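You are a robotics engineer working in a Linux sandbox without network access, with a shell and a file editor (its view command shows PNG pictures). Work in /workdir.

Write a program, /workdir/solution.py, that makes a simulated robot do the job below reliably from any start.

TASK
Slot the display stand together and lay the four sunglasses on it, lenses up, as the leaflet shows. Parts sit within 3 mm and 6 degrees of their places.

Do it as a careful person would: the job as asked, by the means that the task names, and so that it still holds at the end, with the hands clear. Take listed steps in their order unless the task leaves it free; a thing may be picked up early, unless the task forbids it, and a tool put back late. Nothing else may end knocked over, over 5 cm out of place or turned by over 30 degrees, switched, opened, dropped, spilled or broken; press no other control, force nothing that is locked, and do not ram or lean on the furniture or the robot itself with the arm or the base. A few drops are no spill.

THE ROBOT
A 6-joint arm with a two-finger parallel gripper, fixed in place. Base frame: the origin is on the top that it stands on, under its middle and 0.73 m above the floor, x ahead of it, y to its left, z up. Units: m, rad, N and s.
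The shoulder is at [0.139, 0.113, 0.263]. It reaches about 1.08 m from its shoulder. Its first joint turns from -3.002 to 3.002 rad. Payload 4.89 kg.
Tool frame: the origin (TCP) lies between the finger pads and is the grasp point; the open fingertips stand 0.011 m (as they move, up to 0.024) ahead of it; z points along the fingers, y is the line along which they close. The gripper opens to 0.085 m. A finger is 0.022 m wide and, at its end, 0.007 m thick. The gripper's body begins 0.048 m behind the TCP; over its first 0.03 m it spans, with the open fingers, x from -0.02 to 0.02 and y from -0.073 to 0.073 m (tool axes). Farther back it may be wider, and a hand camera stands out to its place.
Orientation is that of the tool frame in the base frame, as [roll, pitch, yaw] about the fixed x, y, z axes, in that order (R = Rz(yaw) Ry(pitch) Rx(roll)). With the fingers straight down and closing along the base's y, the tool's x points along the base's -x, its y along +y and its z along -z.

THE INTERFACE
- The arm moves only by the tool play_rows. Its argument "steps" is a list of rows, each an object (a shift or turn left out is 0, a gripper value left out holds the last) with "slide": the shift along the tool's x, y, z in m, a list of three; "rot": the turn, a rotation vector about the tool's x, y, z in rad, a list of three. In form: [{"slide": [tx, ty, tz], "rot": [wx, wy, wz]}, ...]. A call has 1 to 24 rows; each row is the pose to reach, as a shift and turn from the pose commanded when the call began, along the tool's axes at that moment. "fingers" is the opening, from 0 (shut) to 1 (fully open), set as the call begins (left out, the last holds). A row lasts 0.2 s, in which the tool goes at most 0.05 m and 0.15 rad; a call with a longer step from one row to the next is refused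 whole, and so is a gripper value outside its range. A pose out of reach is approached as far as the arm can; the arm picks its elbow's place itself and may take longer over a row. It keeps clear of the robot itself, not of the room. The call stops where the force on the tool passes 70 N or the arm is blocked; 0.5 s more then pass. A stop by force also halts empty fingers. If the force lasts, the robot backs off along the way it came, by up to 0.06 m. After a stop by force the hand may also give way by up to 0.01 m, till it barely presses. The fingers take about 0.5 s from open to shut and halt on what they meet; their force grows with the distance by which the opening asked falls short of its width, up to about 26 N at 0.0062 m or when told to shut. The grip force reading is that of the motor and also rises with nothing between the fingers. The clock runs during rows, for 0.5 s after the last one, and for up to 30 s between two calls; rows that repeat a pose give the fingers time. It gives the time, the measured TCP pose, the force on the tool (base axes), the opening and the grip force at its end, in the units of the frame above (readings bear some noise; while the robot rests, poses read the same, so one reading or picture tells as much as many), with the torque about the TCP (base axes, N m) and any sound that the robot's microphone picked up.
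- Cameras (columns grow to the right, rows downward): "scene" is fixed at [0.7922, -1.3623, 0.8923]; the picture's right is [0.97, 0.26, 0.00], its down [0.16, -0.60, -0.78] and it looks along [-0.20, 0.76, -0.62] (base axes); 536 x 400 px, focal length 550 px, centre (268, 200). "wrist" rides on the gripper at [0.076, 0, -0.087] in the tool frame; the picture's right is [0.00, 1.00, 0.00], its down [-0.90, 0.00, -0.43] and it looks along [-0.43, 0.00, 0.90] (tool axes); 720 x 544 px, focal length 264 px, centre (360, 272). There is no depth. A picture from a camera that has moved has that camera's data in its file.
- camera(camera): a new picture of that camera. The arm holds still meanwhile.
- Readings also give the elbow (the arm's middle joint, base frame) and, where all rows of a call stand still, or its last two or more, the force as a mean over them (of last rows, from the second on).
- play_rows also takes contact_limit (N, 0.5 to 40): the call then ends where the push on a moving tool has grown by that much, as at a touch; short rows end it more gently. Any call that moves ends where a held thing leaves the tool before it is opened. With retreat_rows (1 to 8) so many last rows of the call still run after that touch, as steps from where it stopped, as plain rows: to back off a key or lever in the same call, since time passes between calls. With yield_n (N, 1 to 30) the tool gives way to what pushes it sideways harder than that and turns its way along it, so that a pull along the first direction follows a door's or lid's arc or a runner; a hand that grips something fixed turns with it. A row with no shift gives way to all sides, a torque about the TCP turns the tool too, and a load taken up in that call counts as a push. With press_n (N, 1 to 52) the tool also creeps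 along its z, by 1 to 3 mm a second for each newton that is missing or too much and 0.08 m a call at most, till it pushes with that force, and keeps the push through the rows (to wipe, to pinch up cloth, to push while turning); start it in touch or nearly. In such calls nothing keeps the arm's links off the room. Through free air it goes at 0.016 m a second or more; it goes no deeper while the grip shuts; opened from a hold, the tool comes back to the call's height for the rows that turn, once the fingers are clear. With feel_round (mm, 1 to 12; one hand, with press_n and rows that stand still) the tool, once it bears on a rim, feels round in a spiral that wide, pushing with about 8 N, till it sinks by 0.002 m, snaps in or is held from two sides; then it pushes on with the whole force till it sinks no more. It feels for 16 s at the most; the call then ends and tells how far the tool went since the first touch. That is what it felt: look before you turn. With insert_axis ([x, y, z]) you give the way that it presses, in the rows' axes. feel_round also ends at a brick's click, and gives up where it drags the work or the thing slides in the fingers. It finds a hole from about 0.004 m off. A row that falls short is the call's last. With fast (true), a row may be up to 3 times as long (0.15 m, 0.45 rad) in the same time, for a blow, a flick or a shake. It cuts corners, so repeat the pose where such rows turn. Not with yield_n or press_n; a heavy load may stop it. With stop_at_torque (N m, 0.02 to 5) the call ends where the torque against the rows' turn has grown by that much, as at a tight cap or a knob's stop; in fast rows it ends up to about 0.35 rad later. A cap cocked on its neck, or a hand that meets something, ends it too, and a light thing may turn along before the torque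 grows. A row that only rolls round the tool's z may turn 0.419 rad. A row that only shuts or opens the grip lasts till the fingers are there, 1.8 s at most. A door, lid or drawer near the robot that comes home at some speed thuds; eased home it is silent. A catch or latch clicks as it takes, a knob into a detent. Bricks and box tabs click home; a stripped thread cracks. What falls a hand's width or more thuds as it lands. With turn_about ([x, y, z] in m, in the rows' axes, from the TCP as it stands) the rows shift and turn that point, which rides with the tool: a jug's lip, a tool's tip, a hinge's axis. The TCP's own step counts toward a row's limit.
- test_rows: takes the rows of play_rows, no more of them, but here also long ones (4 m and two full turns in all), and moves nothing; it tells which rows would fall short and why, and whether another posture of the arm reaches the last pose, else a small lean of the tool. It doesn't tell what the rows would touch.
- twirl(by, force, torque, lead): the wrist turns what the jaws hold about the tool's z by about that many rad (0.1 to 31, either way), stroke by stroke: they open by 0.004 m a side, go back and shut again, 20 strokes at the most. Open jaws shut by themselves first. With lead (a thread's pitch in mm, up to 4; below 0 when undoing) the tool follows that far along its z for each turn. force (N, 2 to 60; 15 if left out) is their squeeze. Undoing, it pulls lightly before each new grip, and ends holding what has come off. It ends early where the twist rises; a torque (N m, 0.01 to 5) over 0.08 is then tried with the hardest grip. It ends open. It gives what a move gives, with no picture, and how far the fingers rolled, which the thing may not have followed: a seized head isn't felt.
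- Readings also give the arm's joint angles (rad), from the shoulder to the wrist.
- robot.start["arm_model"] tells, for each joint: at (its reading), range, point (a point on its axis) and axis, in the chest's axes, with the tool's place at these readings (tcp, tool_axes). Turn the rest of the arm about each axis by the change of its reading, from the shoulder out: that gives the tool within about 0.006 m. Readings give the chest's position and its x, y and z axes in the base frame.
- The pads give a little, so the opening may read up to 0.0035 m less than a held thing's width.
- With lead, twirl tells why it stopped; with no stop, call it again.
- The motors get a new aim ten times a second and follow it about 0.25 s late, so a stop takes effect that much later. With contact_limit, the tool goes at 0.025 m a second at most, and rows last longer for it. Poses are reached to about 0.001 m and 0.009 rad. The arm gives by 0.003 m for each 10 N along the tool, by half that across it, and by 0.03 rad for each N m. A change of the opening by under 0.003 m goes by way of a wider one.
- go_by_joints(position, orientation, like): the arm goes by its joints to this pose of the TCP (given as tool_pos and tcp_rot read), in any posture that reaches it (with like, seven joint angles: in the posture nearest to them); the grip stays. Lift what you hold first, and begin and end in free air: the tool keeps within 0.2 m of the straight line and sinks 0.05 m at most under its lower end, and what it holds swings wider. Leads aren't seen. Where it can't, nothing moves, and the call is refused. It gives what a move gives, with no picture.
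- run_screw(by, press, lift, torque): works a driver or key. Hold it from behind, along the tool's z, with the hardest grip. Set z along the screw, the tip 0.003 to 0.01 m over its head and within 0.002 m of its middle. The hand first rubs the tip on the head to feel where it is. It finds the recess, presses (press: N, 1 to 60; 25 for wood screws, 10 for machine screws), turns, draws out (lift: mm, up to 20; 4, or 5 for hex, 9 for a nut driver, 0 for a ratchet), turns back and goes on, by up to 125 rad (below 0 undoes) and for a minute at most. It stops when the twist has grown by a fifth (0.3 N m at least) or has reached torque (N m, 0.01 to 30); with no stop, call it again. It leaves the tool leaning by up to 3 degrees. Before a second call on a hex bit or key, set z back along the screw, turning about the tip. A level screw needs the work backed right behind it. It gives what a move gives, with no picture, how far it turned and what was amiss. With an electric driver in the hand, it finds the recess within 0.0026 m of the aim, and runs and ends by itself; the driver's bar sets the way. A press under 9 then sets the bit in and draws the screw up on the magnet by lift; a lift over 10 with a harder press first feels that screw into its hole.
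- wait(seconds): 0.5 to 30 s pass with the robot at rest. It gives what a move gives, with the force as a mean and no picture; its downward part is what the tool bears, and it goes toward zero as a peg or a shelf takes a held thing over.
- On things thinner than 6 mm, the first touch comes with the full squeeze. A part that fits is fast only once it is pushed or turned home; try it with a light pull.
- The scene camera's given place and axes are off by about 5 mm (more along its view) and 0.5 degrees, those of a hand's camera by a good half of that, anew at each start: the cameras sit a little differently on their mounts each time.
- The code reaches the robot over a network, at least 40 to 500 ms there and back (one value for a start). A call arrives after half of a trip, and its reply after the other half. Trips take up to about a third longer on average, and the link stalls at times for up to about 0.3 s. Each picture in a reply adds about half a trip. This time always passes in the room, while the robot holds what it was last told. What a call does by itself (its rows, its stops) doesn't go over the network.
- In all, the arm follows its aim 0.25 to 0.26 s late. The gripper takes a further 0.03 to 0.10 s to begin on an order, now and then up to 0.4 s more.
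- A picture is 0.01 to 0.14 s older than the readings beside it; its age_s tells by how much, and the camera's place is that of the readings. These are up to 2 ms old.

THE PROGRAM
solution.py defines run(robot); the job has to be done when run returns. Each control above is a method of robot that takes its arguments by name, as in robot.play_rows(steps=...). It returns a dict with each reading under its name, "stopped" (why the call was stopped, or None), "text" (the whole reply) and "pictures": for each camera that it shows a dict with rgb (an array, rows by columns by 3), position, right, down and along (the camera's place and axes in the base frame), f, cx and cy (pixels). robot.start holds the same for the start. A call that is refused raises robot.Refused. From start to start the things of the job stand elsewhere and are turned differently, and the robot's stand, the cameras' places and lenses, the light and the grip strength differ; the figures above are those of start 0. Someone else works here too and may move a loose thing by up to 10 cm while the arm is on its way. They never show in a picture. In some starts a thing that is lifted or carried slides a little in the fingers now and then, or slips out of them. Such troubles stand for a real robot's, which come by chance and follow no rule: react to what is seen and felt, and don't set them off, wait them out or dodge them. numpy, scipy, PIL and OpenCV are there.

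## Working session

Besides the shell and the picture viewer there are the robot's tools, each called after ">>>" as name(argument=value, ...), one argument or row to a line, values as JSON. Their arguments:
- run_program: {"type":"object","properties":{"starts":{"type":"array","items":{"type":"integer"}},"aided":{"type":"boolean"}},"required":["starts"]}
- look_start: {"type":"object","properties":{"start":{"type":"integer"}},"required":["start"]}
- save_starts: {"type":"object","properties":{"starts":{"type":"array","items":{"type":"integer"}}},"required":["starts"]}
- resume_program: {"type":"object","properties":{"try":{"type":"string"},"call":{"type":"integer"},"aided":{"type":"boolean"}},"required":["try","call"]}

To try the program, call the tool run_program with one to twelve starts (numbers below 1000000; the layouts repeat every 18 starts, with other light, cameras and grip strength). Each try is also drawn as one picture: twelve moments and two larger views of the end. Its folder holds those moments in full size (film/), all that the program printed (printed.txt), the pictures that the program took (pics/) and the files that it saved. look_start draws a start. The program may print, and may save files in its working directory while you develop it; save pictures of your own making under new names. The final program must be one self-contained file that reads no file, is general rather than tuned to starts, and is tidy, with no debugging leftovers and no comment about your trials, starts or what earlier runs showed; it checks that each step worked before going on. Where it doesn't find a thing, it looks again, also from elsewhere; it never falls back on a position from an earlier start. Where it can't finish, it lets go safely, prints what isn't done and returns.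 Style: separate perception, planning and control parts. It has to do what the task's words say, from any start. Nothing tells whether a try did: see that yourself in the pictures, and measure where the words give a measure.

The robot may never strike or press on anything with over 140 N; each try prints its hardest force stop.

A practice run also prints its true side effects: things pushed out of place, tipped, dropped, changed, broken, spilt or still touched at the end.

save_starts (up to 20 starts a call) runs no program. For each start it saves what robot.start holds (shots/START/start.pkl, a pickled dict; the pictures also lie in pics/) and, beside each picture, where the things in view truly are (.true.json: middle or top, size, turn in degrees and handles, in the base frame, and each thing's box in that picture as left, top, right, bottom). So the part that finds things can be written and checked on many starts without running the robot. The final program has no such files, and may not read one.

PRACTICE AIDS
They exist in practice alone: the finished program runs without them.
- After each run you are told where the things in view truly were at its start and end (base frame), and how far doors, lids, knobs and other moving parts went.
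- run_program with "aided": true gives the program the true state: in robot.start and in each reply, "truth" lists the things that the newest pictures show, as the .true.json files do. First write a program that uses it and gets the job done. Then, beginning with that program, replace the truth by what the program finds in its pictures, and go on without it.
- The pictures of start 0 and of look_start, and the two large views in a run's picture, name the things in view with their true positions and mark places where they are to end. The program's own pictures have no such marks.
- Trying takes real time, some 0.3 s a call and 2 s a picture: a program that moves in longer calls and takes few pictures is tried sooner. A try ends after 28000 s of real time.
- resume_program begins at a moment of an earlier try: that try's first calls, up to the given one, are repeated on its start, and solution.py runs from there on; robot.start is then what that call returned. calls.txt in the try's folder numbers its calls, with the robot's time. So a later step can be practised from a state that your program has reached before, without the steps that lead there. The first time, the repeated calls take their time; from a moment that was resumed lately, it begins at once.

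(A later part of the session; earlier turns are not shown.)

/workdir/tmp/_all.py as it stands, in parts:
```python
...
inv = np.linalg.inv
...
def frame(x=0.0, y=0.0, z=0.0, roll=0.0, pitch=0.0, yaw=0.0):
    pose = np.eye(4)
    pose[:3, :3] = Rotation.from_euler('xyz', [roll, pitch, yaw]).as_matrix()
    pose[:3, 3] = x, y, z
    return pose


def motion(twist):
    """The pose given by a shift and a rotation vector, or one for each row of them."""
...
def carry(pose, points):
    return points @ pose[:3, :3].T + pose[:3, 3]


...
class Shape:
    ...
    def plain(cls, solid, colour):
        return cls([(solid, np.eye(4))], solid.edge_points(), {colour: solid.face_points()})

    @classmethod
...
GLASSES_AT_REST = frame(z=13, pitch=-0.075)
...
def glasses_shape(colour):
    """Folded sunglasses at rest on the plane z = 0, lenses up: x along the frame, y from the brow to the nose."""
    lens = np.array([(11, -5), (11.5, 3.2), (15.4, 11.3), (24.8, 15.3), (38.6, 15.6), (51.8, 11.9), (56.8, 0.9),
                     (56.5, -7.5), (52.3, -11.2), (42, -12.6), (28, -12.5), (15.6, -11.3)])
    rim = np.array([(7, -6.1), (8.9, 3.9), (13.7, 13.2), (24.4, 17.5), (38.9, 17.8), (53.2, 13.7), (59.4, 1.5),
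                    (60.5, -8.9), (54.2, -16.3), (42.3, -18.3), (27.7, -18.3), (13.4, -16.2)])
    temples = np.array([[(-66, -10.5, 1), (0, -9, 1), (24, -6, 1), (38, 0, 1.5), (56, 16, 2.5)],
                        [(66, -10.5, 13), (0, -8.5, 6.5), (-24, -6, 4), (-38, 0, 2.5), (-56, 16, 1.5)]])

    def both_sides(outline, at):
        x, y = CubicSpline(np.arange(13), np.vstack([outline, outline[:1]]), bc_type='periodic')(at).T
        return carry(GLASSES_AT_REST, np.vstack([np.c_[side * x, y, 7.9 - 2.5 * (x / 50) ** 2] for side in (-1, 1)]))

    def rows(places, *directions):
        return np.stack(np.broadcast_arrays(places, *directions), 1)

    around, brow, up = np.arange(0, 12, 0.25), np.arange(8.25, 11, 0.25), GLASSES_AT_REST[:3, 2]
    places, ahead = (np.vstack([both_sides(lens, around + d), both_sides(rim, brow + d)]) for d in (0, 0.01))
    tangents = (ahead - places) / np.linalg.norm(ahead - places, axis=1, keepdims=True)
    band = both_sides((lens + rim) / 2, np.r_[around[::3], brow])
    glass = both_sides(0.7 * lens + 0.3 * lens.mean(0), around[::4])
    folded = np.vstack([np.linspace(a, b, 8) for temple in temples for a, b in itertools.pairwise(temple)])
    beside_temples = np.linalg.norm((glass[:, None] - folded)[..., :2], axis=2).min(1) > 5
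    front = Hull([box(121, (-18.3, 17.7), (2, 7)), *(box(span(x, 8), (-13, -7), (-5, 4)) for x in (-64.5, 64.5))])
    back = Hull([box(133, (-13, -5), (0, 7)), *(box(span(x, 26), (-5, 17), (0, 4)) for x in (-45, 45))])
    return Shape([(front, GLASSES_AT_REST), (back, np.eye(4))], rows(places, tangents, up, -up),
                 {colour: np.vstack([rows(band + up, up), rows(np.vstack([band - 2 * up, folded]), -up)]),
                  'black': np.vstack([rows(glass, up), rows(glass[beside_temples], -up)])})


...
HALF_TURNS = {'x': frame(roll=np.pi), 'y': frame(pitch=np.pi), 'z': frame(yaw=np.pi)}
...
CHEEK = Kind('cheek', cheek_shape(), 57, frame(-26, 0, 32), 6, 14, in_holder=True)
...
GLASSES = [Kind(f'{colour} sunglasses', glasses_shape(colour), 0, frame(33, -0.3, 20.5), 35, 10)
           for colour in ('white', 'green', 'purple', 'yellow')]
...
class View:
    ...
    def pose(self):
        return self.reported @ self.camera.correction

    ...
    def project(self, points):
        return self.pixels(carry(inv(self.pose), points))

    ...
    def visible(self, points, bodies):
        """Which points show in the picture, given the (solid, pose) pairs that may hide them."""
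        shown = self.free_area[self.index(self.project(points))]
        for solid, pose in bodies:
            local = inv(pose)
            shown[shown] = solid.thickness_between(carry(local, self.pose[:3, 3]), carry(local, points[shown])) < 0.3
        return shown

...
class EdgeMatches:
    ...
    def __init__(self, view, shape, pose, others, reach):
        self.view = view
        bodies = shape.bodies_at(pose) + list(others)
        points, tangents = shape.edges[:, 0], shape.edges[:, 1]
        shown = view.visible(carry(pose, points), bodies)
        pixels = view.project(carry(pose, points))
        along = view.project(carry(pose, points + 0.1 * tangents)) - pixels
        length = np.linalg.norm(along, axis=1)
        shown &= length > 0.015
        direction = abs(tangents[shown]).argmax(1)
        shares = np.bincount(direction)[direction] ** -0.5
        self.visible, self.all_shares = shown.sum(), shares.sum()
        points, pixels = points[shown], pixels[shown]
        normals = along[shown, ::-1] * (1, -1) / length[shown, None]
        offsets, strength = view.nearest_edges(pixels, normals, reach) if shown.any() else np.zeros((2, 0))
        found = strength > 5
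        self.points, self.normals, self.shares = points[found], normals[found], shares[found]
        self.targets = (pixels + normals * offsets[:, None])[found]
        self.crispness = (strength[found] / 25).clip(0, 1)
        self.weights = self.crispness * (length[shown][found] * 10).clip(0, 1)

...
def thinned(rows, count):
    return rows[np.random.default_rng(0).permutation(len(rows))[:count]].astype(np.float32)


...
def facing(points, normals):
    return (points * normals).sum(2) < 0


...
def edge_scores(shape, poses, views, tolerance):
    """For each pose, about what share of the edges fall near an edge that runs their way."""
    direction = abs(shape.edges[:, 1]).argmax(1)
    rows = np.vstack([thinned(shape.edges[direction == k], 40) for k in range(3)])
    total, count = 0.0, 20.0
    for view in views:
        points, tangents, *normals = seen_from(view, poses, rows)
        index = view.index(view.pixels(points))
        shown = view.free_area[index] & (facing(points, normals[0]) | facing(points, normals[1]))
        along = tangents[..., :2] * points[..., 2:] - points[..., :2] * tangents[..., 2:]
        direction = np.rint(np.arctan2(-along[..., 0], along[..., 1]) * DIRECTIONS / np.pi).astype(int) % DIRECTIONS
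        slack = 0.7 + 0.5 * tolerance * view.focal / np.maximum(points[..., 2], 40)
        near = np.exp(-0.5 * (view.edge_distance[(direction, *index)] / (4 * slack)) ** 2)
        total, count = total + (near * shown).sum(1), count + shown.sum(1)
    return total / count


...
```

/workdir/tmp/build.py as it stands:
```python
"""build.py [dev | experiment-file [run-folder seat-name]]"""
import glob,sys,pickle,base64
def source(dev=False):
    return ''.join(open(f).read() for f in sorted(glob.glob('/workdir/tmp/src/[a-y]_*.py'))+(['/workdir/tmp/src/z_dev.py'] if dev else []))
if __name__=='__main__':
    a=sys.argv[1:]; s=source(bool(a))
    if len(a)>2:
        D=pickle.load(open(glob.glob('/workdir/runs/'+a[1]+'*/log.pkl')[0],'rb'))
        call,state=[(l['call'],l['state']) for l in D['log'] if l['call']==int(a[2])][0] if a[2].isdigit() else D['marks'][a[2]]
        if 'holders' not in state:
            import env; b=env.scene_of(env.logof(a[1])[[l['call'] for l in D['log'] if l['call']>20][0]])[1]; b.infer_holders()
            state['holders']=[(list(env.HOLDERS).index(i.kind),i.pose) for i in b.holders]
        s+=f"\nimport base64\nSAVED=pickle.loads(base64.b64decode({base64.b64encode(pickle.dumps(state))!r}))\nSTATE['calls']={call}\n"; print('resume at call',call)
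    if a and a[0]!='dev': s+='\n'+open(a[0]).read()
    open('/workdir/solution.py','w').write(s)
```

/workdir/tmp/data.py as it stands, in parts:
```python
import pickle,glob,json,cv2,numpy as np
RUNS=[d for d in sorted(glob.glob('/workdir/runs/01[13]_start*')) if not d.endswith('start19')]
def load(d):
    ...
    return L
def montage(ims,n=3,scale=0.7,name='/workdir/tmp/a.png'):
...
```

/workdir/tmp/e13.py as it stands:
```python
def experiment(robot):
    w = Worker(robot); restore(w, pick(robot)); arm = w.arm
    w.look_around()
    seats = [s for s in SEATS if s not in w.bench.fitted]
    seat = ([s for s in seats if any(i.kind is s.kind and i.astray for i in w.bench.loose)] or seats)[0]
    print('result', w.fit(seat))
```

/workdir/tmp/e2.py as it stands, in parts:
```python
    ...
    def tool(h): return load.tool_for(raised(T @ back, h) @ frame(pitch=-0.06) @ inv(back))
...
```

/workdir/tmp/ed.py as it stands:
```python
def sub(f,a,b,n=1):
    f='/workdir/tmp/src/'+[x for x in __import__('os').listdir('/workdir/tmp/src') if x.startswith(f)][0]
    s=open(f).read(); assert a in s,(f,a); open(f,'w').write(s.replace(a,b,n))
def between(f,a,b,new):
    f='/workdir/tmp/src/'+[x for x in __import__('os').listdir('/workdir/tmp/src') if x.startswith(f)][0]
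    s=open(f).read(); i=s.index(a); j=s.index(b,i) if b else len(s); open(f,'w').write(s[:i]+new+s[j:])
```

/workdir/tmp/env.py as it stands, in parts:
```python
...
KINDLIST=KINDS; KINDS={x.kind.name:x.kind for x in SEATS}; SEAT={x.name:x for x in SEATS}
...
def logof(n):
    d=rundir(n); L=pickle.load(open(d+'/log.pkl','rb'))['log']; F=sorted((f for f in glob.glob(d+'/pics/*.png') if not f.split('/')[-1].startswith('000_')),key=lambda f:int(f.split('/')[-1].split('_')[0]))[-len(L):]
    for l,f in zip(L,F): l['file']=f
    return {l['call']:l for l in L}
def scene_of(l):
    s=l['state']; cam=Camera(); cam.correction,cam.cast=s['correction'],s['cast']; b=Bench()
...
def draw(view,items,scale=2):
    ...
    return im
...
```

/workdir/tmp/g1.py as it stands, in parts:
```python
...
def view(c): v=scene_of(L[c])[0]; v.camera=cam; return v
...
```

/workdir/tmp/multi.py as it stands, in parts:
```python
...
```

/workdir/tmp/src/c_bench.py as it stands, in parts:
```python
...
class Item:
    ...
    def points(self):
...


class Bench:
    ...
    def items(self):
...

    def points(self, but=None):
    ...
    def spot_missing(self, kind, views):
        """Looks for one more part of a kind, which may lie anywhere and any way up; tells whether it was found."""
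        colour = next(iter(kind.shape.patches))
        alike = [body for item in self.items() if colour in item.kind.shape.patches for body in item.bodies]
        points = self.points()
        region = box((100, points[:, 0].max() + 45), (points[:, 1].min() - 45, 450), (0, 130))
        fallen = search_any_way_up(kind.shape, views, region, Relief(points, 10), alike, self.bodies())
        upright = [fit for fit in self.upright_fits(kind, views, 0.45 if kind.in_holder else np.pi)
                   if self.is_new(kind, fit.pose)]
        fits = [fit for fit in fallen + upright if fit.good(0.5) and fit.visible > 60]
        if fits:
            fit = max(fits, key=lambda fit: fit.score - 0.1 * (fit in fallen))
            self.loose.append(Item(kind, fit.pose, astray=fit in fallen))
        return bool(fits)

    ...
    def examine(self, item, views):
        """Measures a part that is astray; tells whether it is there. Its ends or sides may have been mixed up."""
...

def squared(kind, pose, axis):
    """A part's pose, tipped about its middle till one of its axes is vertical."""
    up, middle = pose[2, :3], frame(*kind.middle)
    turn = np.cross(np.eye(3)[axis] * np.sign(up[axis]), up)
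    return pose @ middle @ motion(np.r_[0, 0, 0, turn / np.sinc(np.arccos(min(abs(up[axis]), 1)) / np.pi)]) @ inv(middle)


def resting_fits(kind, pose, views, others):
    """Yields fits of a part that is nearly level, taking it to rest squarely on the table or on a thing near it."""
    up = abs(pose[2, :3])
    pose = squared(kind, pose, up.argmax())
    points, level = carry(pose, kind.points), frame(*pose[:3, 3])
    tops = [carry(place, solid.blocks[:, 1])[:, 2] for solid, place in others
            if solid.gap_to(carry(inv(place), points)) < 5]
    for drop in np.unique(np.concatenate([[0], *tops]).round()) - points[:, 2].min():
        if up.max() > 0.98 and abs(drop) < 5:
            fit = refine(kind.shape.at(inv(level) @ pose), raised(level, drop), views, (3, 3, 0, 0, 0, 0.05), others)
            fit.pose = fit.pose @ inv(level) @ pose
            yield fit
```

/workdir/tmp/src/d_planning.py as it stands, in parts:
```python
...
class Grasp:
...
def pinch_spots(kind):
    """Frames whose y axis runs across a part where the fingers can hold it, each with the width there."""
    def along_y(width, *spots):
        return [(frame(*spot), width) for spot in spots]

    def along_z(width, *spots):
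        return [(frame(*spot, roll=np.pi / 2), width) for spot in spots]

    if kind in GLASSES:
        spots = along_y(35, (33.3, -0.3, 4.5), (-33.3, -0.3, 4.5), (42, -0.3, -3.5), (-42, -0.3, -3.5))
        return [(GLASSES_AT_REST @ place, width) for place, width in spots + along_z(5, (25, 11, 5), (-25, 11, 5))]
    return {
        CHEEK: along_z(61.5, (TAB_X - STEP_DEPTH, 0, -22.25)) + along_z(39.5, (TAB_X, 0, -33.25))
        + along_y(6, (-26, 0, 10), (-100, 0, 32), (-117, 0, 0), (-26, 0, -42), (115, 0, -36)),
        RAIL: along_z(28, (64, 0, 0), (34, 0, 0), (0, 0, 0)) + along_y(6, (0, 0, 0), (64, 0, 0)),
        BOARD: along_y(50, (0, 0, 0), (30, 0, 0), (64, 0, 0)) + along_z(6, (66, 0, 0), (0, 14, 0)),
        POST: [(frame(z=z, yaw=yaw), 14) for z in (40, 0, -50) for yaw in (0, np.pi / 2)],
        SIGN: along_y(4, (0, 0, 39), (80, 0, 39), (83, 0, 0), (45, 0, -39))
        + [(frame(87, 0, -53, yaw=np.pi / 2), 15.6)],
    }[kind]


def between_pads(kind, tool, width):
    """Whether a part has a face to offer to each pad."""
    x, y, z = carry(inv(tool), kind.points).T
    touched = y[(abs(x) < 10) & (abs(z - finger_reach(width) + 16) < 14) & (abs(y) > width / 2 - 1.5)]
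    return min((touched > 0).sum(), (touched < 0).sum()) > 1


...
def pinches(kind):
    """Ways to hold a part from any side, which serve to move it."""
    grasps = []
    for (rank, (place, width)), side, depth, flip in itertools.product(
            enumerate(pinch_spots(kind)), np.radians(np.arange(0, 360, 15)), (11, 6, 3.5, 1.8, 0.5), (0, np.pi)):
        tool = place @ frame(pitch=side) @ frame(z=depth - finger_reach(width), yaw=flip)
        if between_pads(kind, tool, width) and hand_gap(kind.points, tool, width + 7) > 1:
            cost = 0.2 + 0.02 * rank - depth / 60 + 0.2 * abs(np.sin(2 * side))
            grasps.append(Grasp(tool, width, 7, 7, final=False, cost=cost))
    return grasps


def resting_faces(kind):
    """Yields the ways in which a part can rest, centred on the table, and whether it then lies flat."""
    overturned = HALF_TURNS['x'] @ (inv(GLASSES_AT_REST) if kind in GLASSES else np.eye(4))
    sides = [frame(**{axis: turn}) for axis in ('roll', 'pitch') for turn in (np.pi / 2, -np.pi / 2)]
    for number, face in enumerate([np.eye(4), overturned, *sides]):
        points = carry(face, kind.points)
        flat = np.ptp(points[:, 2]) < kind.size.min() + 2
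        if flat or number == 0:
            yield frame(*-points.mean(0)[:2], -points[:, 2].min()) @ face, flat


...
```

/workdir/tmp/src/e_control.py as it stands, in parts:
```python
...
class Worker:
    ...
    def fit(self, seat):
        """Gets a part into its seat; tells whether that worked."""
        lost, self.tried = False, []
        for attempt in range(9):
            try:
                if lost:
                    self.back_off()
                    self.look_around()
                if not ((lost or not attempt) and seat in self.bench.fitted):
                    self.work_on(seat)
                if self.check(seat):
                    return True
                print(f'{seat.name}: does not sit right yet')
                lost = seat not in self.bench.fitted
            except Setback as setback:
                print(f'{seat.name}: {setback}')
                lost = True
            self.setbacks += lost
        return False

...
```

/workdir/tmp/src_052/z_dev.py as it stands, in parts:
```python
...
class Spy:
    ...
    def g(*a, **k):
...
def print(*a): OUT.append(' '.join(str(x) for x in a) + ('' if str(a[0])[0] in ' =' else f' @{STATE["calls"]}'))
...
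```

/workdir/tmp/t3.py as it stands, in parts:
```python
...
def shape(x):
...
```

>>> resume_program(
  try="052_start87",
  call=580,
  aided=true,
)

```text
start 87: the program ran to its end; ended at 1932 s after 202 calls; force stops 0; side effects: none; picture: runs/055_start87/film.png
truly, at the start (base frame, m): stand base middle [0.426, -0.436, 0.009], turned 89.0 degrees; stepped cheek middle [0.305, -0.118, 0.057], turned 98.0 degrees; forked post middle [0.475, -0.086, 0.075], turned 98.0 degrees; stepped cheek middle [0.3, -0.083, 0.057], turned 98.0 degrees; forked post middle [0.467, -0.031, 0.075], turned 98.0 degrees; mirror sign middle [0.312, -0.043, 0.054], turned -172.0 degrees; front rail middle [0.486, -0.754, 0.018], turned -178.0 degrees; shelf board middle [0.478, -0.661, 0.015], turned 180.0 degrees; white sunglasses middle [0.487, -0.218, 0.013], turned -165.0 degrees; front rail middle [0.314, -0.761, 0.018], turned -178.0 degrees; shelf board middle [0.292, -0.661, 0.015], turned 180.0 degrees; green sunglasses middle [0.312, -0.279, 0.013], turned -174.0 degrees; front rail middle [0.484, -0.718, 0.018], turned -178.0 degrees; shelf board middle [0.478, -0.581, 0.015], turned 180.0 degrees; purple sunglasses middle [0.469, -0.306, 0.013], turned -179.0 degrees; front rail middle [0.312, -0.725, 0.018], turned -178.0 degrees
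truly, at the end (base frame, m): stand base middle [0.426, -0.436, 0.009], turned 88.0 degrees; stepped cheek middle [0.437, -0.387, 0.057], turned 88.0 degrees; forked post middle [0.295, -0.361, 0.076], turned 88.0 degrees; stepped cheek middle [0.434, -0.486, 0.057], turned 88.0 degrees; forked post middle [0.291, -0.505, 0.076], turned 89.0 degrees; mirror sign middle [0.293, -0.433, 0.172], turned 89.0 degrees; front rail middle [0.493, -0.438, 0.06], turned 88.0 degrees; shelf board middle [0.464, -0.437, 0.063], turned -92.0 degrees; white sunglasses middle [0.528, -0.439, 0.057], turned 88.0 degrees; front rail middle [0.368, -0.435, 0.104], turned 88.0 degrees; shelf board middle [0.338, -0.434, 0.107], turned -92.0 degrees; green sunglasses middle [0.465, -0.438, 0.079], turned 88.0 degrees; front rail middle [0.556, -0.44, 0.038], turned 88.0 degrees; shelf board middle [0.527, -0.439, 0.041], turned -92.0 degrees; purple sunglasses middle [0.401, -0.436, 0.101], turned 88.0 degrees; front rail middle [0.43, -0.436, 0.082], turned 88.0 degrees
yellow sunglasses: the fingers missed the yellow sunglasses @708
yellow sunglasses: the fingers missed the yellow sunglasses @734
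yellow sunglasses: the fingers missed the yellow sunglasses @758
yellow sunglasses: the fingers missed the yellow sunglasses @782
result False @782
end calls 782 clock 1932.2 cpu 119 @782
```

```bash
cd /workdir/tmp; grep -v "^    \(refine\|search\|length\|peck\|twist\|push\|hold\)" ../runs/055*/trace.txt | cut -c1-220 | head -120; cat raw.py
```

```text
    anyway ['0.95,0.94*0.54/41', '0.93,0.93*0.53/46', '0.98,0.98*0.47/375'] [ 180.8 -175.9   23.9]
== yellow sunglasses call 588 clock 1388.3 cpu 11
  examine 592 False [ 528.3 -439.1   53.8] [  -2.6 -100.     0.1] [-13.7   0.4  99.1]
yellow sunglasses: the yellow sunglasses is not where it was @592
    anyway ['0.90,0.90*0.66/68', '0.90,0.90*0.66/68', '0.89,0.89*0.64/68'] [ 221.8 -221.7   16.5]
  examine 605 False [ 228.4 -214.1   14.4] [-76.  65.   1.] [64.9 75.9  4.4]
yellow sunglasses: the yellow sunglasses is not where it was @605
    anyway ['0.96,0.96*0.83/237', '0.96,0.96*0.83/235', '0.96,0.96*0.83/233'] [ 229.6 -221.1   24.2]
  examine 619 True [ 227.  -222.8   14.1] [-67.   73.8   8. ] [ -3.2   7.8 -99.6]
    test 620 6 [ 201.6 -192.4   28.3] [   1.8    2.3 -100. ] [ 67.1 -74.2  -0.5] -2.43 would fall short: row 4, 5, 6 (row 4: the arm would meet the robot's body; short by 0.015 m and 0.506 rad; another posture of the arm
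    grasp False 35 [-32.  -0.  -6.] [ -7.   0. 100.] cost 0.19 room 2.4 at [ 227.  -222.8   14.1] tilt 0.03
    way out [0. 0.]
    fingers 0 6.7 [0.  0.6 7.2]
    fingers 42 42.0 [0.8 0.4 0.2]
yellow sunglasses: the fingers missed the yellow sunglasses @629
    anyway ['0.94,0.94*0.77/193', '0.86,0.85*0.56/95', '0.86,0.85*0.56/93'] [ 249.7 -231.5   23.2]
  examine 646 True [ 246.3 -234.2   15.1] [-63.1  77.1   9. ] [ -5.9   6.8 -99.6]
    test 647 6 [ 222.5 -202.8   29.5] [  -1.2    1.  -100. ] [ 63.3 -77.4  -1.5] -2.61 would fall short: row 5, 6 (row 5: the arm would meet the robot's body; short by 0.025 m and 0.0 rad; another posture of the arm reac
    grasp False 35 [-32.  -0.  -6.] [ -7.   0. 100.] cost 0.19 room 5.4 at [ 246.3 -234.2   15.1] tilt 0.02
    way out [ 0. -0.]
    fingers 0 6.4 [-0.5 -0.8  1.6]
    fingers 42 41.9 [-0.1 -0.6  0.8]
yellow sunglasses: the fingers missed the yellow sunglasses @656
    anyway ['0.91,0.91*0.84/124', '0.88,0.88*0.83/136', '0.80,0.80*0.79/131'] [ 270.8 -244.9   24.2]
  examine 673 True [ 265.7 -247.9   13.3] [-64.6  75.8   8.4] [ -3.4   8.2 -99.6]
    grasp False 35 [34. -0. -1.] [ -7.   0. 100.] cost 0.17 room 51.8 at [ 265.7 -247.9   13.3] tilt 0.03
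    way out [0. 0.]
    fingers 0 17.5 [ 1.7 -1.1  4.1]
    fingers 42 42.4 [ 0.   0.2 -0.8]
yellow sunglasses: the fingers missed the yellow sunglasses @682
    anyway ['0.98,0.97*0.79/243', '0.97,0.96*0.79/241', '0.81,0.80*0.81/240'] [ 272.8 -227.5   24.3]
  examine 698 True [ 271.2 -229.8   13.5] [-88.8  45.2   8.3] [ -6.5   5.5 -99.6]
    test 699 6 [ 237.7 -208.8   27.8] [   0.2    2.1 -100. ] [ 89.1 -45.5  -0.8] -2.24 would fall short: row 6 (row 6: the arm would meet the robot's body; short by 0.022 m and 0.0 rad; no clear posture reaches the last 
    grasp False 35 [-32.  -0.  -6.] [ -7.   0. 100.] cost 0.19 room 23.1 at [ 271.2 -229.8   13.5] tilt 0.02
    way out [0. 0.]
    fingers 0 11.0 [ 0.8 -1.2  3.8]
    fingers 42 42.5 [-0.7 -0.8 -0.1]
yellow sunglasses: the fingers missed the yellow sunglasses @708
    anyway ['0.96,0.96*0.81/227', '0.96,0.96*0.80/220', '0.90,0.90*0.85/223'] [ 290.5 -224.9   23.7]
  examine 724 True [ 288.4 -225.5   14.5] [-81.6  57.8   0. ] [  -0.    0. -100.]
    test 725 6 [ 256.7 -199.9   25.9] [  6.1  -4.3 -99.7] [ 81.4 -57.6   7.5] -2.42 would fall short: row 5, 6 (row 5: the arm would meet the robot's body; short by 0.047 m and 0.0 rad; another posture of the arm reaches
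    grasp False 35 [-32.  -0.  -6.] [ -7.   0. 100.] cost 0.19 room 48.2 at [ 288.4 -225.5   14.5] tilt 0.07
    way out [ 0. -0.]
    fingers 0 6.8 [0.1 1.2 2.3]
    fingers 42 42.0 [ 0.9  1.2 -0.2]
yellow sunglasses: the fingers missed the yellow sunglasses @734
    anyway ['0.96,0.96*0.80/203', '0.88,0.86*0.57/78', '0.86,0.84*0.58/83'] [ 311.3 -229.3   24.3]
  examine 750 True [ 309.3 -231.3   14.1] [-80.8  58.3   8.6] [ -6.9   5.1 -99.6]
    grasp False 35 [34. -0. -1.] [ -7.   0. 100.] cost 0.17 room 41.8 at [ 309.3 -231.3   14.1] tilt 0.01
    way out [0. 0.]
    fingers 0 21.0 [ 0.2 -1.   0.3]
    fingers 42 42.4 [-0.3  0.2  0.1]
yellow sunglasses: the fingers missed the yellow sunglasses @758
  examine 774 True [ 309.5 -229.5   14.5] [-85.3  52.2   0. ] [  -0.    0. -100.]
    grasp False 35 [-32.  -0.  -6.] [ -7.   0. 100.] cost 0.19 room 53.8 at [ 309.5 -229.5   14.5] tilt 0.07
    way out [ 0. -0.]
    fingers 0 7.2 [0.3 0.2 1.5]
    fingers 42 42.1 [-0.4  0.3  0.4]
yellow sunglasses: the fingers missed the yellow sunglasses @782
result False @782
end calls 782 clock 1932.2 cpu 119 @782
"""raw.py RUN call[:x0,y0,w] ... -> raw pictures (or crops) in a.png"""
from env import *
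tiles=[]
for a in sys.argv[1:]:
    if '_' in a: L=logof(a); continue
    c,*k=a.split(':'); im=cv2.imread(L[min(k for k in L if k>=int(c))]['file'])[:,:,::-1]
    if k: x,y,w=map(int,k[0].split(',')); im=im[y:y+w*3//4,x:x+w]
    tiles.append(cv2.resize(im,(560,420),interpolation=cv2.INTER_CUBIC))
montage(tiles,min(len(tiles),3 if len(tiles)>4 else 2),1.0 if len(tiles)<5 else 0.85)
```

View /workdir/runs/055_start87/film.png

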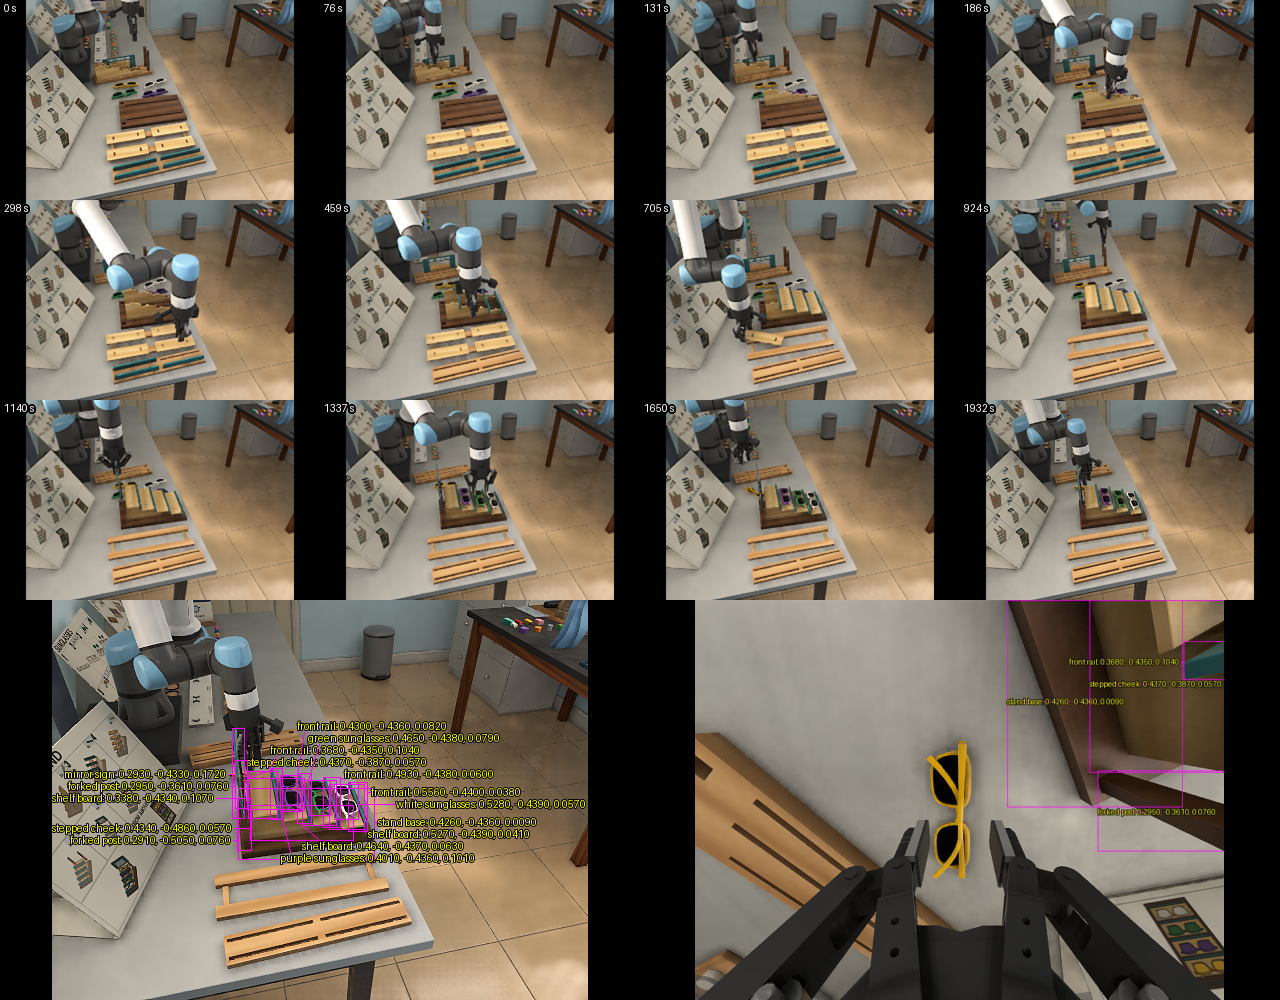

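```bash
cd /workdir/tmp; python3 - <<'EOF'
from env import *
L=logof('055_start87')
for l in L.values():
    for t in (l['truth'] or []):
        if 'sungl' in str(t): print(t); break
    else: continue
    break
print(list(L))
ks=[k for k in L if k<=750][-2:]
V=[scene_of(L[k])[0] for k in ks]; v,b,h=scene_of(L[min(k for k in L if k>750)])
it=[i for i in b.loose][0]; print(it.pose)
tiles=[]
for v in V:
    im=draw(v,[it],4); c=(v.project(it.middle)*4).astype(int); raw=cv2.resize(v.image,None,fx=4,fy=4,interpolation=cv2.INTER_CUBIC)
    for a in (raw,im): tiles.append(np.ascontiguousarray(np.pad(a,((400,400),(400,400),(0,0)))[c[1]+100:c[1]+700,c[0]+100:c[0]+700]))
montage(tiles,2,1.0)
EOF
```

```text
{'name': 'white sunglasses', 'centre': [0.528, -0.439, 0.057], 'size': [0.137, 0.035, 0.016], 'yaw': 88.0, 'tilt': 5, 'foot_top_z': [0.043, 0.07]}
[582, 584, 586, 588, 590, 592, 595, 597, 599, 601, 603, 605, 609, 611, 613, 615, 617, 619, 634, 636, 638, 640, 642, 646, 661, 663, 665, 667, 669, 673, 687, 689, 691, 693, 695, 698, 713, 715, 717, 719, 721, 724, 739, 741, 743, 745, 747, 750, 763, 765, 767, 769, 771, 774]
[[  -0.81    0.59   -0.07  311.38]
 [   0.58    0.81    0.05 -229.67]
 [   0.09    0.     -1.     24.05]
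 [   0.      0.      0.      1.  ]]
```

View /workdir/tmp/a.png

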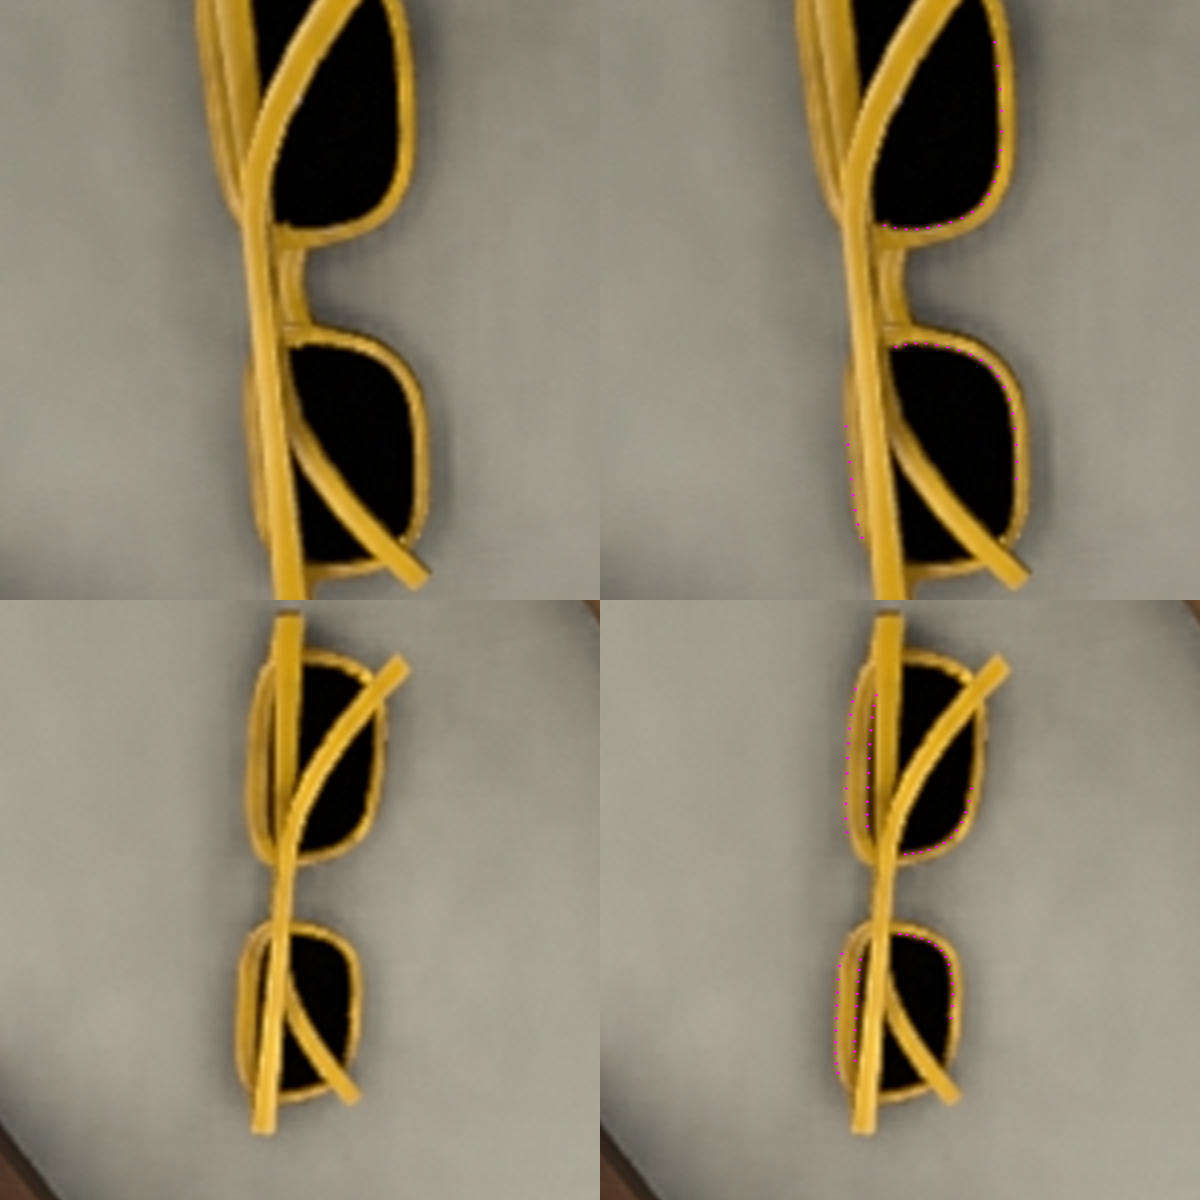

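```bash
cd /workdir/tmp; cat > p3.py <<'EOF'
from ed import *
sub('a_', "rows(places, tangents, up, -up),", "\n                 np.vstack([rows(places, tangents, up, up), rows(places - 3.2 * up, tangents, -up, -up)]),")
sub('a_', "np.eye(4))], \n", "np.eye(4))],\n")
sub('b_', "        shown = view.visible(carry(pose, points), bodies)\n", "        sight = points - carry(inv(pose), view.pose[:3, 3])\n        shown = view.visible(carry(pose, points), bodies) & facing(sight[:, None], shape.edges[:, 2:]).any(1)\n")
sub('b_', "rows = np.vstack([thinned(shape.edges[direction == k], 40) for k in range(3)])", "rows = np.vstack([thinned(shape.edges[direction == k], 40) for k in range(3)])")
between('c_', "def squared", "def resting_fits", '''def squared(kind, pose, axis):
    """A part's pose, tipped about its middle till it rests on the lower of its faces across an axis."""
    up, middle = pose[2, :3], frame(*kind.middle)
    face = np.eye(3)[axis] * np.sign(up[axis])
    face = -GLASSES_AT_REST[:3, 2] if kind in GLASSES and face[2] < 0 else face
    turn = np.cross(face, up) / np.sinc(np.arccos(min(face @ up, 1)) / np.pi)
    return pose @ middle @ motion(np.r_[0, 0, 0, turn]) @ inv(middle)


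''')
sub('c_', """        colour = next(iter(kind.shape.patches))
        alike = [body for item in self.items() if colour in item.kind.shape.patches for body in item.bodies]
""", """        colours = kind.shape.patches.keys()
        alike = [body for item in self.items() if colours & item.kind.shape.patches.keys() for body in item.bodies]
""")
sub('d_', """    overturned = HALF_TURNS['x'] @ (inv(GLASSES_AT_REST) if kind in GLASSES else np.eye(4))
""", "")
sub('d_', "enumerate([np.eye(4), overturned, *sides])", "enumerate([np.eye(4), squared(kind, HALF_TURNS['x'], 2), *sides])")
between('d_', "        spots = along_y(35, (33.3", "    return {\n        CHEEK: along_z", """        spots = along_y(35, (33.3, -0.3, 5), (-33.3, -0.3, 5), (42, -0.3, -3.5), (-42, -0.3, -3.5))
        spots += along_z(4.5, (25, 11, 5.5), (-25, 11, 5.5))
        return [(GLASSES_AT_REST @ place, width) for place, width in spots] + along_y(6.5, (0, -9, 2))
""")
sub('d_', "    return min((touched > 0).sum(), (touched < 0).sum()) > 1", "    return min((touched > 0).sum(), (touched < 0).sum()) > (5 if kind in GLASSES else 1)")
sub('d_', """    grasps = []
    for (rank, (place, width)), side, depth, flip in itertools.product(
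            enumerate(pinch_spots(kind)), np.radians(np.arange(0, 360, 15)), (11, 6, 3.5, 1.8, 0.5), (0, np.pi)):""",
"""    grasps, depths = [], (11, 6, 3.5) if kind in GLASSES else (11, 6, 1.8, 0.5)
    for (rank, (place, width)), side, depth, flip in itertools.product(
            enumerate(pinch_spots(kind)), np.radians(np.arange(0, 360, 15)), depths, (0, np.pi)):""")
sub('e_', "for attempt in range(9):", "for attempt in range(12):")
EOF
python3 p3.py; cat > t90.py <<'EOF'
from env import *
import collections
for k in KINDLIST[:6]:
    print(k.name, [(round(w,1), sum(1 for g in pinches(k) if g.width==w and np.linalg.norm(np.cross(g.tool[:3,3]-p[:3,3],g.tool[:3,2]))<0.01)) for p,w in pinch_spots(k)])
L=logof('055_start87')
for c in (619,646,673,698,724,750,774):
    ks=[k for k in L if k<=c][-2:]; V=[scene_of(L[k])[0] for k in ks]; v,b,h=scene_of(L[c]); it=b.loose[0]; print(c,b.examine(it,V),it.pose[:3,3],it.pose[2,:3], it.points[:,2].min())
EOF
python3 t90.py; python3 t89.py
```

```text
cheek [(61.5, 110), (39.5, 144), (6, 63), (6, 108), (6, 114), (6, 75), (6, 134)]
rail [(28, 152), (28, 162), (28, 160), (6, 136), (6, 144)]
board [(50, 160), (50, 164), (50, 152), (6, 140), (6, 104)]
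post [(14, 316), (14, 316), (14, 320), (14, 320), (14, 312), (14, 312)]
sign [(4, 76), (4, 104), (4, 116), (4, 82), (15.6, 16)]
white sunglasses [(35, 124), (35, 123), (35, 85), (35, 84), (4.5, 20), (4.5, 0), (6.5, 34)]
619 True [ 229.67 -221.43   19.96] [ 0.07  0.   -1.  ] -1.2644107982850983e-11
646 True [ 248.78 -233.21   19.96] [ 0.07 -0.   -1.  ] -4.199307568342192e-12
673 True [ 268.21 -246.54   19.96] [ 0.07  0.   -1.  ] -4.1247005810873816e-12
698 True [ 273.05 -227.66   19.96] [ 0.07  0.   -1.  ] -1.0729195309977513e-11
724 True [ 291.14 -224.59   19.96] [ 0.07 -0.   -1.  ] -9.684697488410166e-12
750 True [ 311.32 -229.68   19.96] [ 0.07 -0.   -1.  ] -5.243805389909539e-12
774 True [ 312.05 -228.27   19.96] [ 0.07  0.   -1.  ] -9.627854069549358e-13
052_start89 [ 369.61 -288.45   12.49] [ 0.06  0.04 -1.  ] 1.1250064077179296
608 608 6.748888254165649
052_start87 [ 227.34 -222.48   14.31] [ 0.08  0.01 -1.  ] 3.835391505394739
503 503 6.43931245803833
   6.5 [  0.    -9.   -11.45] [  0.   0. 100.] 0.08 6.23 10.3 40.5
   6.5 [  0.    -9.   -11.45] [  0.   0. 100.] 0.08 6.25 10.3 40.5
   6.5 [  0.    -9.   -16.45] [  0.   0. 100.] 0.08 6.23 15.3 44.8
   6.5 [  0.    -9.   -16.45] [  0.   0. 100.] 0.08 6.25 15.3 44.8
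  way out [-0.  0.] 0.23035478591918945
   lay [-33.42  -2.13  19.96] [ 0.07 -0.   -1.  ] held [ 0.07 -0.   -1.  ] tool [ 0.05  0.06 -1.  ] 0.8749095125545767
   take False 6.5 [18.14 -9.   -8.47] [-0.53 -0.63 -0.56] -2.7692342506783243
   lay [-34.87   2.58   0.  ] [-0.  0.  1.] held [0.56 0.   0.83] tool [-1.    0.   -0.08] -0.00027332999326787875
   take True 35 [34.13  3.79 31.27] [-0.11 -0.35 -0.93] -0.18164196548354888
052_start89 [ 451.4  -380.17  104.29] [0.03 0.96 0.29] 87.5416128761553
606 606 4.210870027542114
   4.5 [24.52 31.9  20.36] [  -0. -100.    0.] 0.3 3.01 114.3 6.5
   4.5 [24.52 31.9  20.36] [  -0. -100.    0.] 0.3 3.03 114.3 6.5
   4.5 [19.77 28.77 20.  ] [ 25.81 -96.59   1.94] 0.43 3.05 109.5 6.3
   4.5 [19.77 28.77 20.  ] [ 25.81 -96.59   1.94] 0.43 3.06 109.5 6.3
  way out [1.95 4.6 ] 0.2420191764831543
   lay [-34.     2.38   0.  ] [-0.  0.  1.] held [-0.    0.48  0.88] tool [-0.3  -0.82 -0.48] -1.068671696842273
   take True 35 [32.83  2.32 34.89] [-0.06 -0.17 -0.98] -0.39331059601409524
```

```bash
cd /workdir/tmp; cat surveys.py; python3 multi.py e13.py 052_start86:419 052_start87:577 052_start88:411 052_start89:515
```

```text
"""survey data of all runs: calibrates once and caches"""
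from env import *
import os
NAMES={'stand base':'base','stepped cheek':'cheek','forked post':'post','mirror sign':'sign','front rail':'rail','shelf board':'board'}
def true_items(truth):
    out=[]
    for t in truth:
        n=NAMES.get(t['name'],t['name'])
        if n!='base' and n not in KINDS: continue
        k=BASE if n=='base' else KINDS[n]; c=1000*np.array(t['centre']); y=np.radians(t['yaw'])
        if k in (BASE,CHEEK,POST): y-=np.pi/2
        out.append(Item(k,frame(c[0],c[1],k.rest_height,yaw=y)))
    return out
def truth_of(start):
    d=json.load(open(f'/workdir/shots/{start%18}/pics/000_scene.true.json')); return true_items(d['things'])
def dirs(): return [d for d in sorted(glob.glob('/workdir/runs/0*_start*')) if (d.split('/')[-1][:3] in ('011','013','025') or int(d.split('/')[-1][:3])>=27) and not d.endswith('start19') and os.path.exists(d+'/log.pkl') and os.path.exists(d+'/pics/000_wrist.png')]
def raw_views(d,cam):
    L=pickle.load(open(d+'/log.pkl','rb')); L=L['log'] if isinstance(L,dict) else L
    F=sorted(f for f in glob.glob(d+'/pics/*_wrist.png') if not f.split('/')[-1].startswith('000_'))
    return [View(dict(l['pic'],rgb=cv2.imread(f)[:,:,::-1].copy()),20,cam) for l,f in list(zip(L,F))[:6]]
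CACHE='/workdir/tmp/cal.pkl'
def calibrated(d):
    C=pickle.load(open(CACHE,'rb')) if os.path.exists(CACHE) else {}
    cam=Camera(); V=raw_views(d,cam); b=Bench()
    if d not in C:
        b.spot_base(V[0]); b.calibrate(V[1:4],[V[0]]+V[4:]); C[d]=cam.correction,cam.cast,b.base.pose; pickle.dump(C,open(CACHE,'wb'))
    cam.correction,cam.cast,p=C[d]; b.base=Item(BASE,p); return b,V
if __name__=='__main__':
    out={}
    for d in dirs():
        start=int(d.split('start')[-1]); t=time.time()
        try: b,V=calibrated(d)
        except Setback as e: print(d,e); continue
        T=truth_of(start); msg=''
        for k in dict.fromkeys(s.kind for s in SEATS):
            b.spot_loose(k,[V[0]]+V[4:]); F=[i for i in b.loose if i.kind is k]
            if len(F)!=sum(s.kind is k for s in SEATS): msg+=f' {k.name} count {len(F)};'
            for u in T:
                if u.kind is k:
                    f=min(F,key=lambda i:distance(i.pose,u.pose)) if F else None
                    if f is None: continue
                    a=wrapped(2*(heading(f.pose)-heading(u.pose)))/2
                    if distance(f.pose,u.pose)>4 or abs(a)>0.06: msg+=f' {k.name} {distance(f.pose,u.pose):.0f}mm {a:.2f};'
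        out[start%18]=(b.base.pose,[(i.kind.name,i.pose) for i in b.loose])
        print(start,round(time.time()-t),msg,flush=True)
    pickle.dump(out,open('benches.pkl','wb'))
052_start86 422
052_start87 580
052_start88 414
052_start89 518
```

>>> resume_program(
  try="052_start87",
  call=580,
  aided=true,
)

```text
start 87: the program ran to its end; ended at 2001 s after 211 calls; force stops 0; side effects: none; picture: runs/056_start87/film.png
truly, at the start (base frame, m): stand base middle [0.426, -0.436, 0.009], turned 89.0 degrees; stepped cheek middle [0.305, -0.118, 0.057], turned 98.0 degrees; forked post middle [0.475, -0.086, 0.075], turned 98.0 degrees; stepped cheek middle [0.3, -0.083, 0.057], turned 98.0 degrees; forked post middle [0.467, -0.031, 0.075], turned 98.0 degrees; mirror sign middle [0.312, -0.043, 0.054], turned -172.0 degrees; front rail middle [0.486, -0.754, 0.018], turned -178.0 degrees; shelf board middle [0.478, -0.661, 0.015], turned 180.0 degrees; white sunglasses middle [0.487, -0.218, 0.013], turned -165.0 degrees; front rail middle [0.314, -0.761, 0.018], turned -178.0 degrees; shelf board middle [0.292, -0.661, 0.015], turned 180.0 degrees; green sunglasses middle [0.312, -0.279, 0.013], turned -174.0 degrees; front rail middle [0.484, -0.718, 0.018], turned -178.0 degrees; shelf board middle [0.478, -0.581, 0.015], turned 180.0 degrees; purple sunglasses middle [0.469, -0.306, 0.013], turned -179.0 degrees; front rail middle [0.312, -0.725, 0.018], turned -178.0 degrees
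truly, at the end (base frame, m): stand base middle [0.426, -0.436, 0.009], turned 88.0 degrees; stepped cheek middle [0.437, -0.387, 0.057], turned 88.0 degrees; forked post middle [0.295, -0.361, 0.076], turned 88.0 degrees; stepped cheek middle [0.434, -0.486, 0.057], turned 88.0 degrees; forked post middle [0.291, -0.505, 0.076], turned 89.0 degrees; mirror sign middle [0.293, -0.433, 0.172], turned 89.0 degrees; front rail middle [0.493, -0.438, 0.06], turned 88.0 degrees; shelf board middle [0.464, -0.437, 0.063], turned -92.0 degrees; white sunglasses middle [0.528, -0.439, 0.057], turned 88.0 degrees; front rail middle [0.368, -0.435, 0.104], turned 88.0 degrees; shelf board middle [0.338, -0.434, 0.107], turned -92.0 degrees; green sunglasses middle [0.465, -0.438, 0.079], turned 88.0 degrees; front rail middle [0.556, -0.44, 0.038], turned 88.0 degrees; shelf board middle [0.527, -0.439, 0.041], turned -92.0 degrees; purple sunglasses middle [0.401, -0.436, 0.101], turned 88.0 degrees; front rail middle [0.43, -0.436, 0.082], turned 88.0 degrees
yellow sunglasses: the yellow sunglasses is not where it was @750
yellow sunglasses: the yellow sunglasses is not where it was @763
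yellow sunglasses: the yellow sunglasses is not where it was @777
yellow sunglasses: the yellow sunglasses is not where it was @791
result False @791
end calls 791 clock 2001.0 cpu 164 @791
```

```bash
cd /workdir/tmp; grep -v "^    \(refine\|search\|length\|peck\|twist\|push\|hold\)" ../runs/056*/trace.txt | cut -c1-220 | head -120
```

```text
    anyway ['0.99,0.99*0.83/143', '0.99,0.99*0.83/143', '0.99,0.99*0.83/143'] [ 230.  -221.    21.1]
== yellow sunglasses call 588 clock 1388.3 cpu 11
  examine 592 True [ 227.5 -222.6   10. ] [-66.9  73.9   7.5] [ -5.    5.6 -99.7]
    grasp False 6.5 [  0.  -9. -11.] [  0.   0. 100.] cost 0.14 room 39.1 at [ 227.5 -222.6   10. ] tilt 0.07
    way out [0. 0.]
    fingers 0 5.9 [-0.9  0.1  0.2]
    fingers 13.5 14.1 [-0.7  0.1  0.2]
  laid 611 [  -33.4    -2.1    20.  -2816.9 -1313.5  -105.7] tool [-42.9  -0.1  77.9] [  4.4   5.7 -99.7]
  examine 615 True [564.1 142.8  10. ] [64.9 75.7  7.5] [  4.9   5.7 -99.7]
    grasp False 6.5 [18. -9. -8.] [-87.   0.  50.] cost 0.43 room 20.0 at [564.1 142.8  10. ] tilt 0.97
    way out [0. 0.]
    fingers 0 6.0 [-0.5 -0.1  1.9]
    fingers 13.5 13.5 [ 0.2 -0.6  0. ]
  laid 630 [-34.9   2.6   0.    0.   -0.   -0. ] tool [17.7 -6.  47.3] [-99.7  -0.2  -7.9]
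  examine 635 False [564.5 141.8  10. ] [100.   -0.1  -0. ] [ -0.  -0. 100.]
yellow sunglasses: the yellow sunglasses is not where it was @635
    anyway ['0.71,0.70*0.50/217', '0.65,0.64*0.50/216', '0.72,0.69*0.42/140'] [510.2 256.9  19.1]
  examine 648 False [519.8 260.5  19.6] [-35.9  93.2   4.6] [89.6 33.  29.6]
yellow sunglasses: the yellow sunglasses is not where it was @648
    anyway ['0.83,0.83*0.50/215', '0.71,0.66*0.50/76', '0.69,0.63*0.50/74'] [511.7 255.6   9.7]
  examine 662 False [520.5 258.7  14. ] [-32.5  94.5  -4.3] [72.7 27.9 62.8]
yellow sunglasses: the yellow sunglasses is not where it was @662
    anyway ['0.89,0.88*0.50/216', '0.88,0.88*0.50/215', '0.87,0.87*0.50/214'] [508.9 252.9  17.8]
  examine 675 False [518.5 256.   20. ] [-30.4  95.1  -6.4] [84.2 29.9 44.8]
yellow sunglasses: the yellow sunglasses is not where it was @675
    anyway ['0.89,0.88*0.50/190', '0.89,0.88*0.50/218', '0.69,0.66*0.50/218'] [510.7 254.3  16.5]
  examine 688 False [520.5 257.3  17.6] [-30.2  95.2  -5.6] [88.8 30.2 34.7]
yellow sunglasses: the yellow sunglasses is not where it was @688
    anyway ['0.76,0.73*0.50/218', '0.76,0.73*0.50/210', '0.72,0.72*0.50/215'] [540.1 260.4  28.4]
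  examine 702 False [530.2 260.6  25.7] [ 5.9 99.5 -8.6] [-87.    0.9 -49.3]
yellow sunglasses: the yellow sunglasses is not where it was @702
    anyway ['0.85,0.84*0.50/214', '0.84,0.84*0.50/217', '0.84,0.84*0.50/216'] [510.2 255.3  14.7]
  examine 716 False [519.7 258.6  17.1] [-33.7  94.1  -1. ] [83.3 30.3 46.3]
yellow sunglasses: the yellow sunglasses is not where it was @716
    anyway ['0.58,0.56*0.50/217', '0.77,0.76*0.30/154', '0.68,0.66*0.33/138'] [509.3 258.   15.1]
    anyway ['0.75,0.75*0.50/212', '0.75,0.74*0.50/215', '0.77,0.70*0.50/107'] [509.1 251.3  14.6]
  examine 737 False [518.2 254.4  18.5] [-31.7  94.7  -5.2] [75.  28.4 59.8]
yellow sunglasses: the yellow sunglasses is not where it was @737
    anyway ['0.88,0.87*0.50/215', '0.87,0.86*0.50/124', '0.86,0.86*0.50/217'] [509.5 254.9  16.2]
  examine 750 False [519.1 258.1  18.5] [-32.4  94.6  -3. ] [83.8 30.2 45.5]
yellow sunglasses: the yellow sunglasses is not where it was @750
    anyway ['0.69,0.67*0.50/217', '0.74,0.71*0.36/139', '0.71,0.68*0.36/140'] [511.6 257.2  12.8]
  examine 763 False [521.3 260.6  14.2] [-34.2  94.    1.4] [87.1 31.1 38.1]
yellow sunglasses: the yellow sunglasses is not where it was @763
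    anyway ['0.84,0.81*0.50/215', '0.82,0.79*0.50/199', '0.80,0.77*0.50/216'] [539.9 258.4  29.7]
  examine 777 False [529.9 258.5  27. ] [ 4.8 99.6 -7. ] [-86.9   0.7 -49.4]
yellow sunglasses: the yellow sunglasses is not where it was @777
    anyway ['0.89,0.89*0.50/216', '0.88,0.87*0.50/215', '0.86,0.86*0.50/215'] [510.  253.8  16.3]
  examine 791 False [519.5 257.   18.5] [-32.1  94.6  -3.6] [83.9 30.2 45.2]
yellow sunglasses: the yellow sunglasses is not where it was @791
result False @791
end calls 791 clock 2001.0 cpu 164 @791
```

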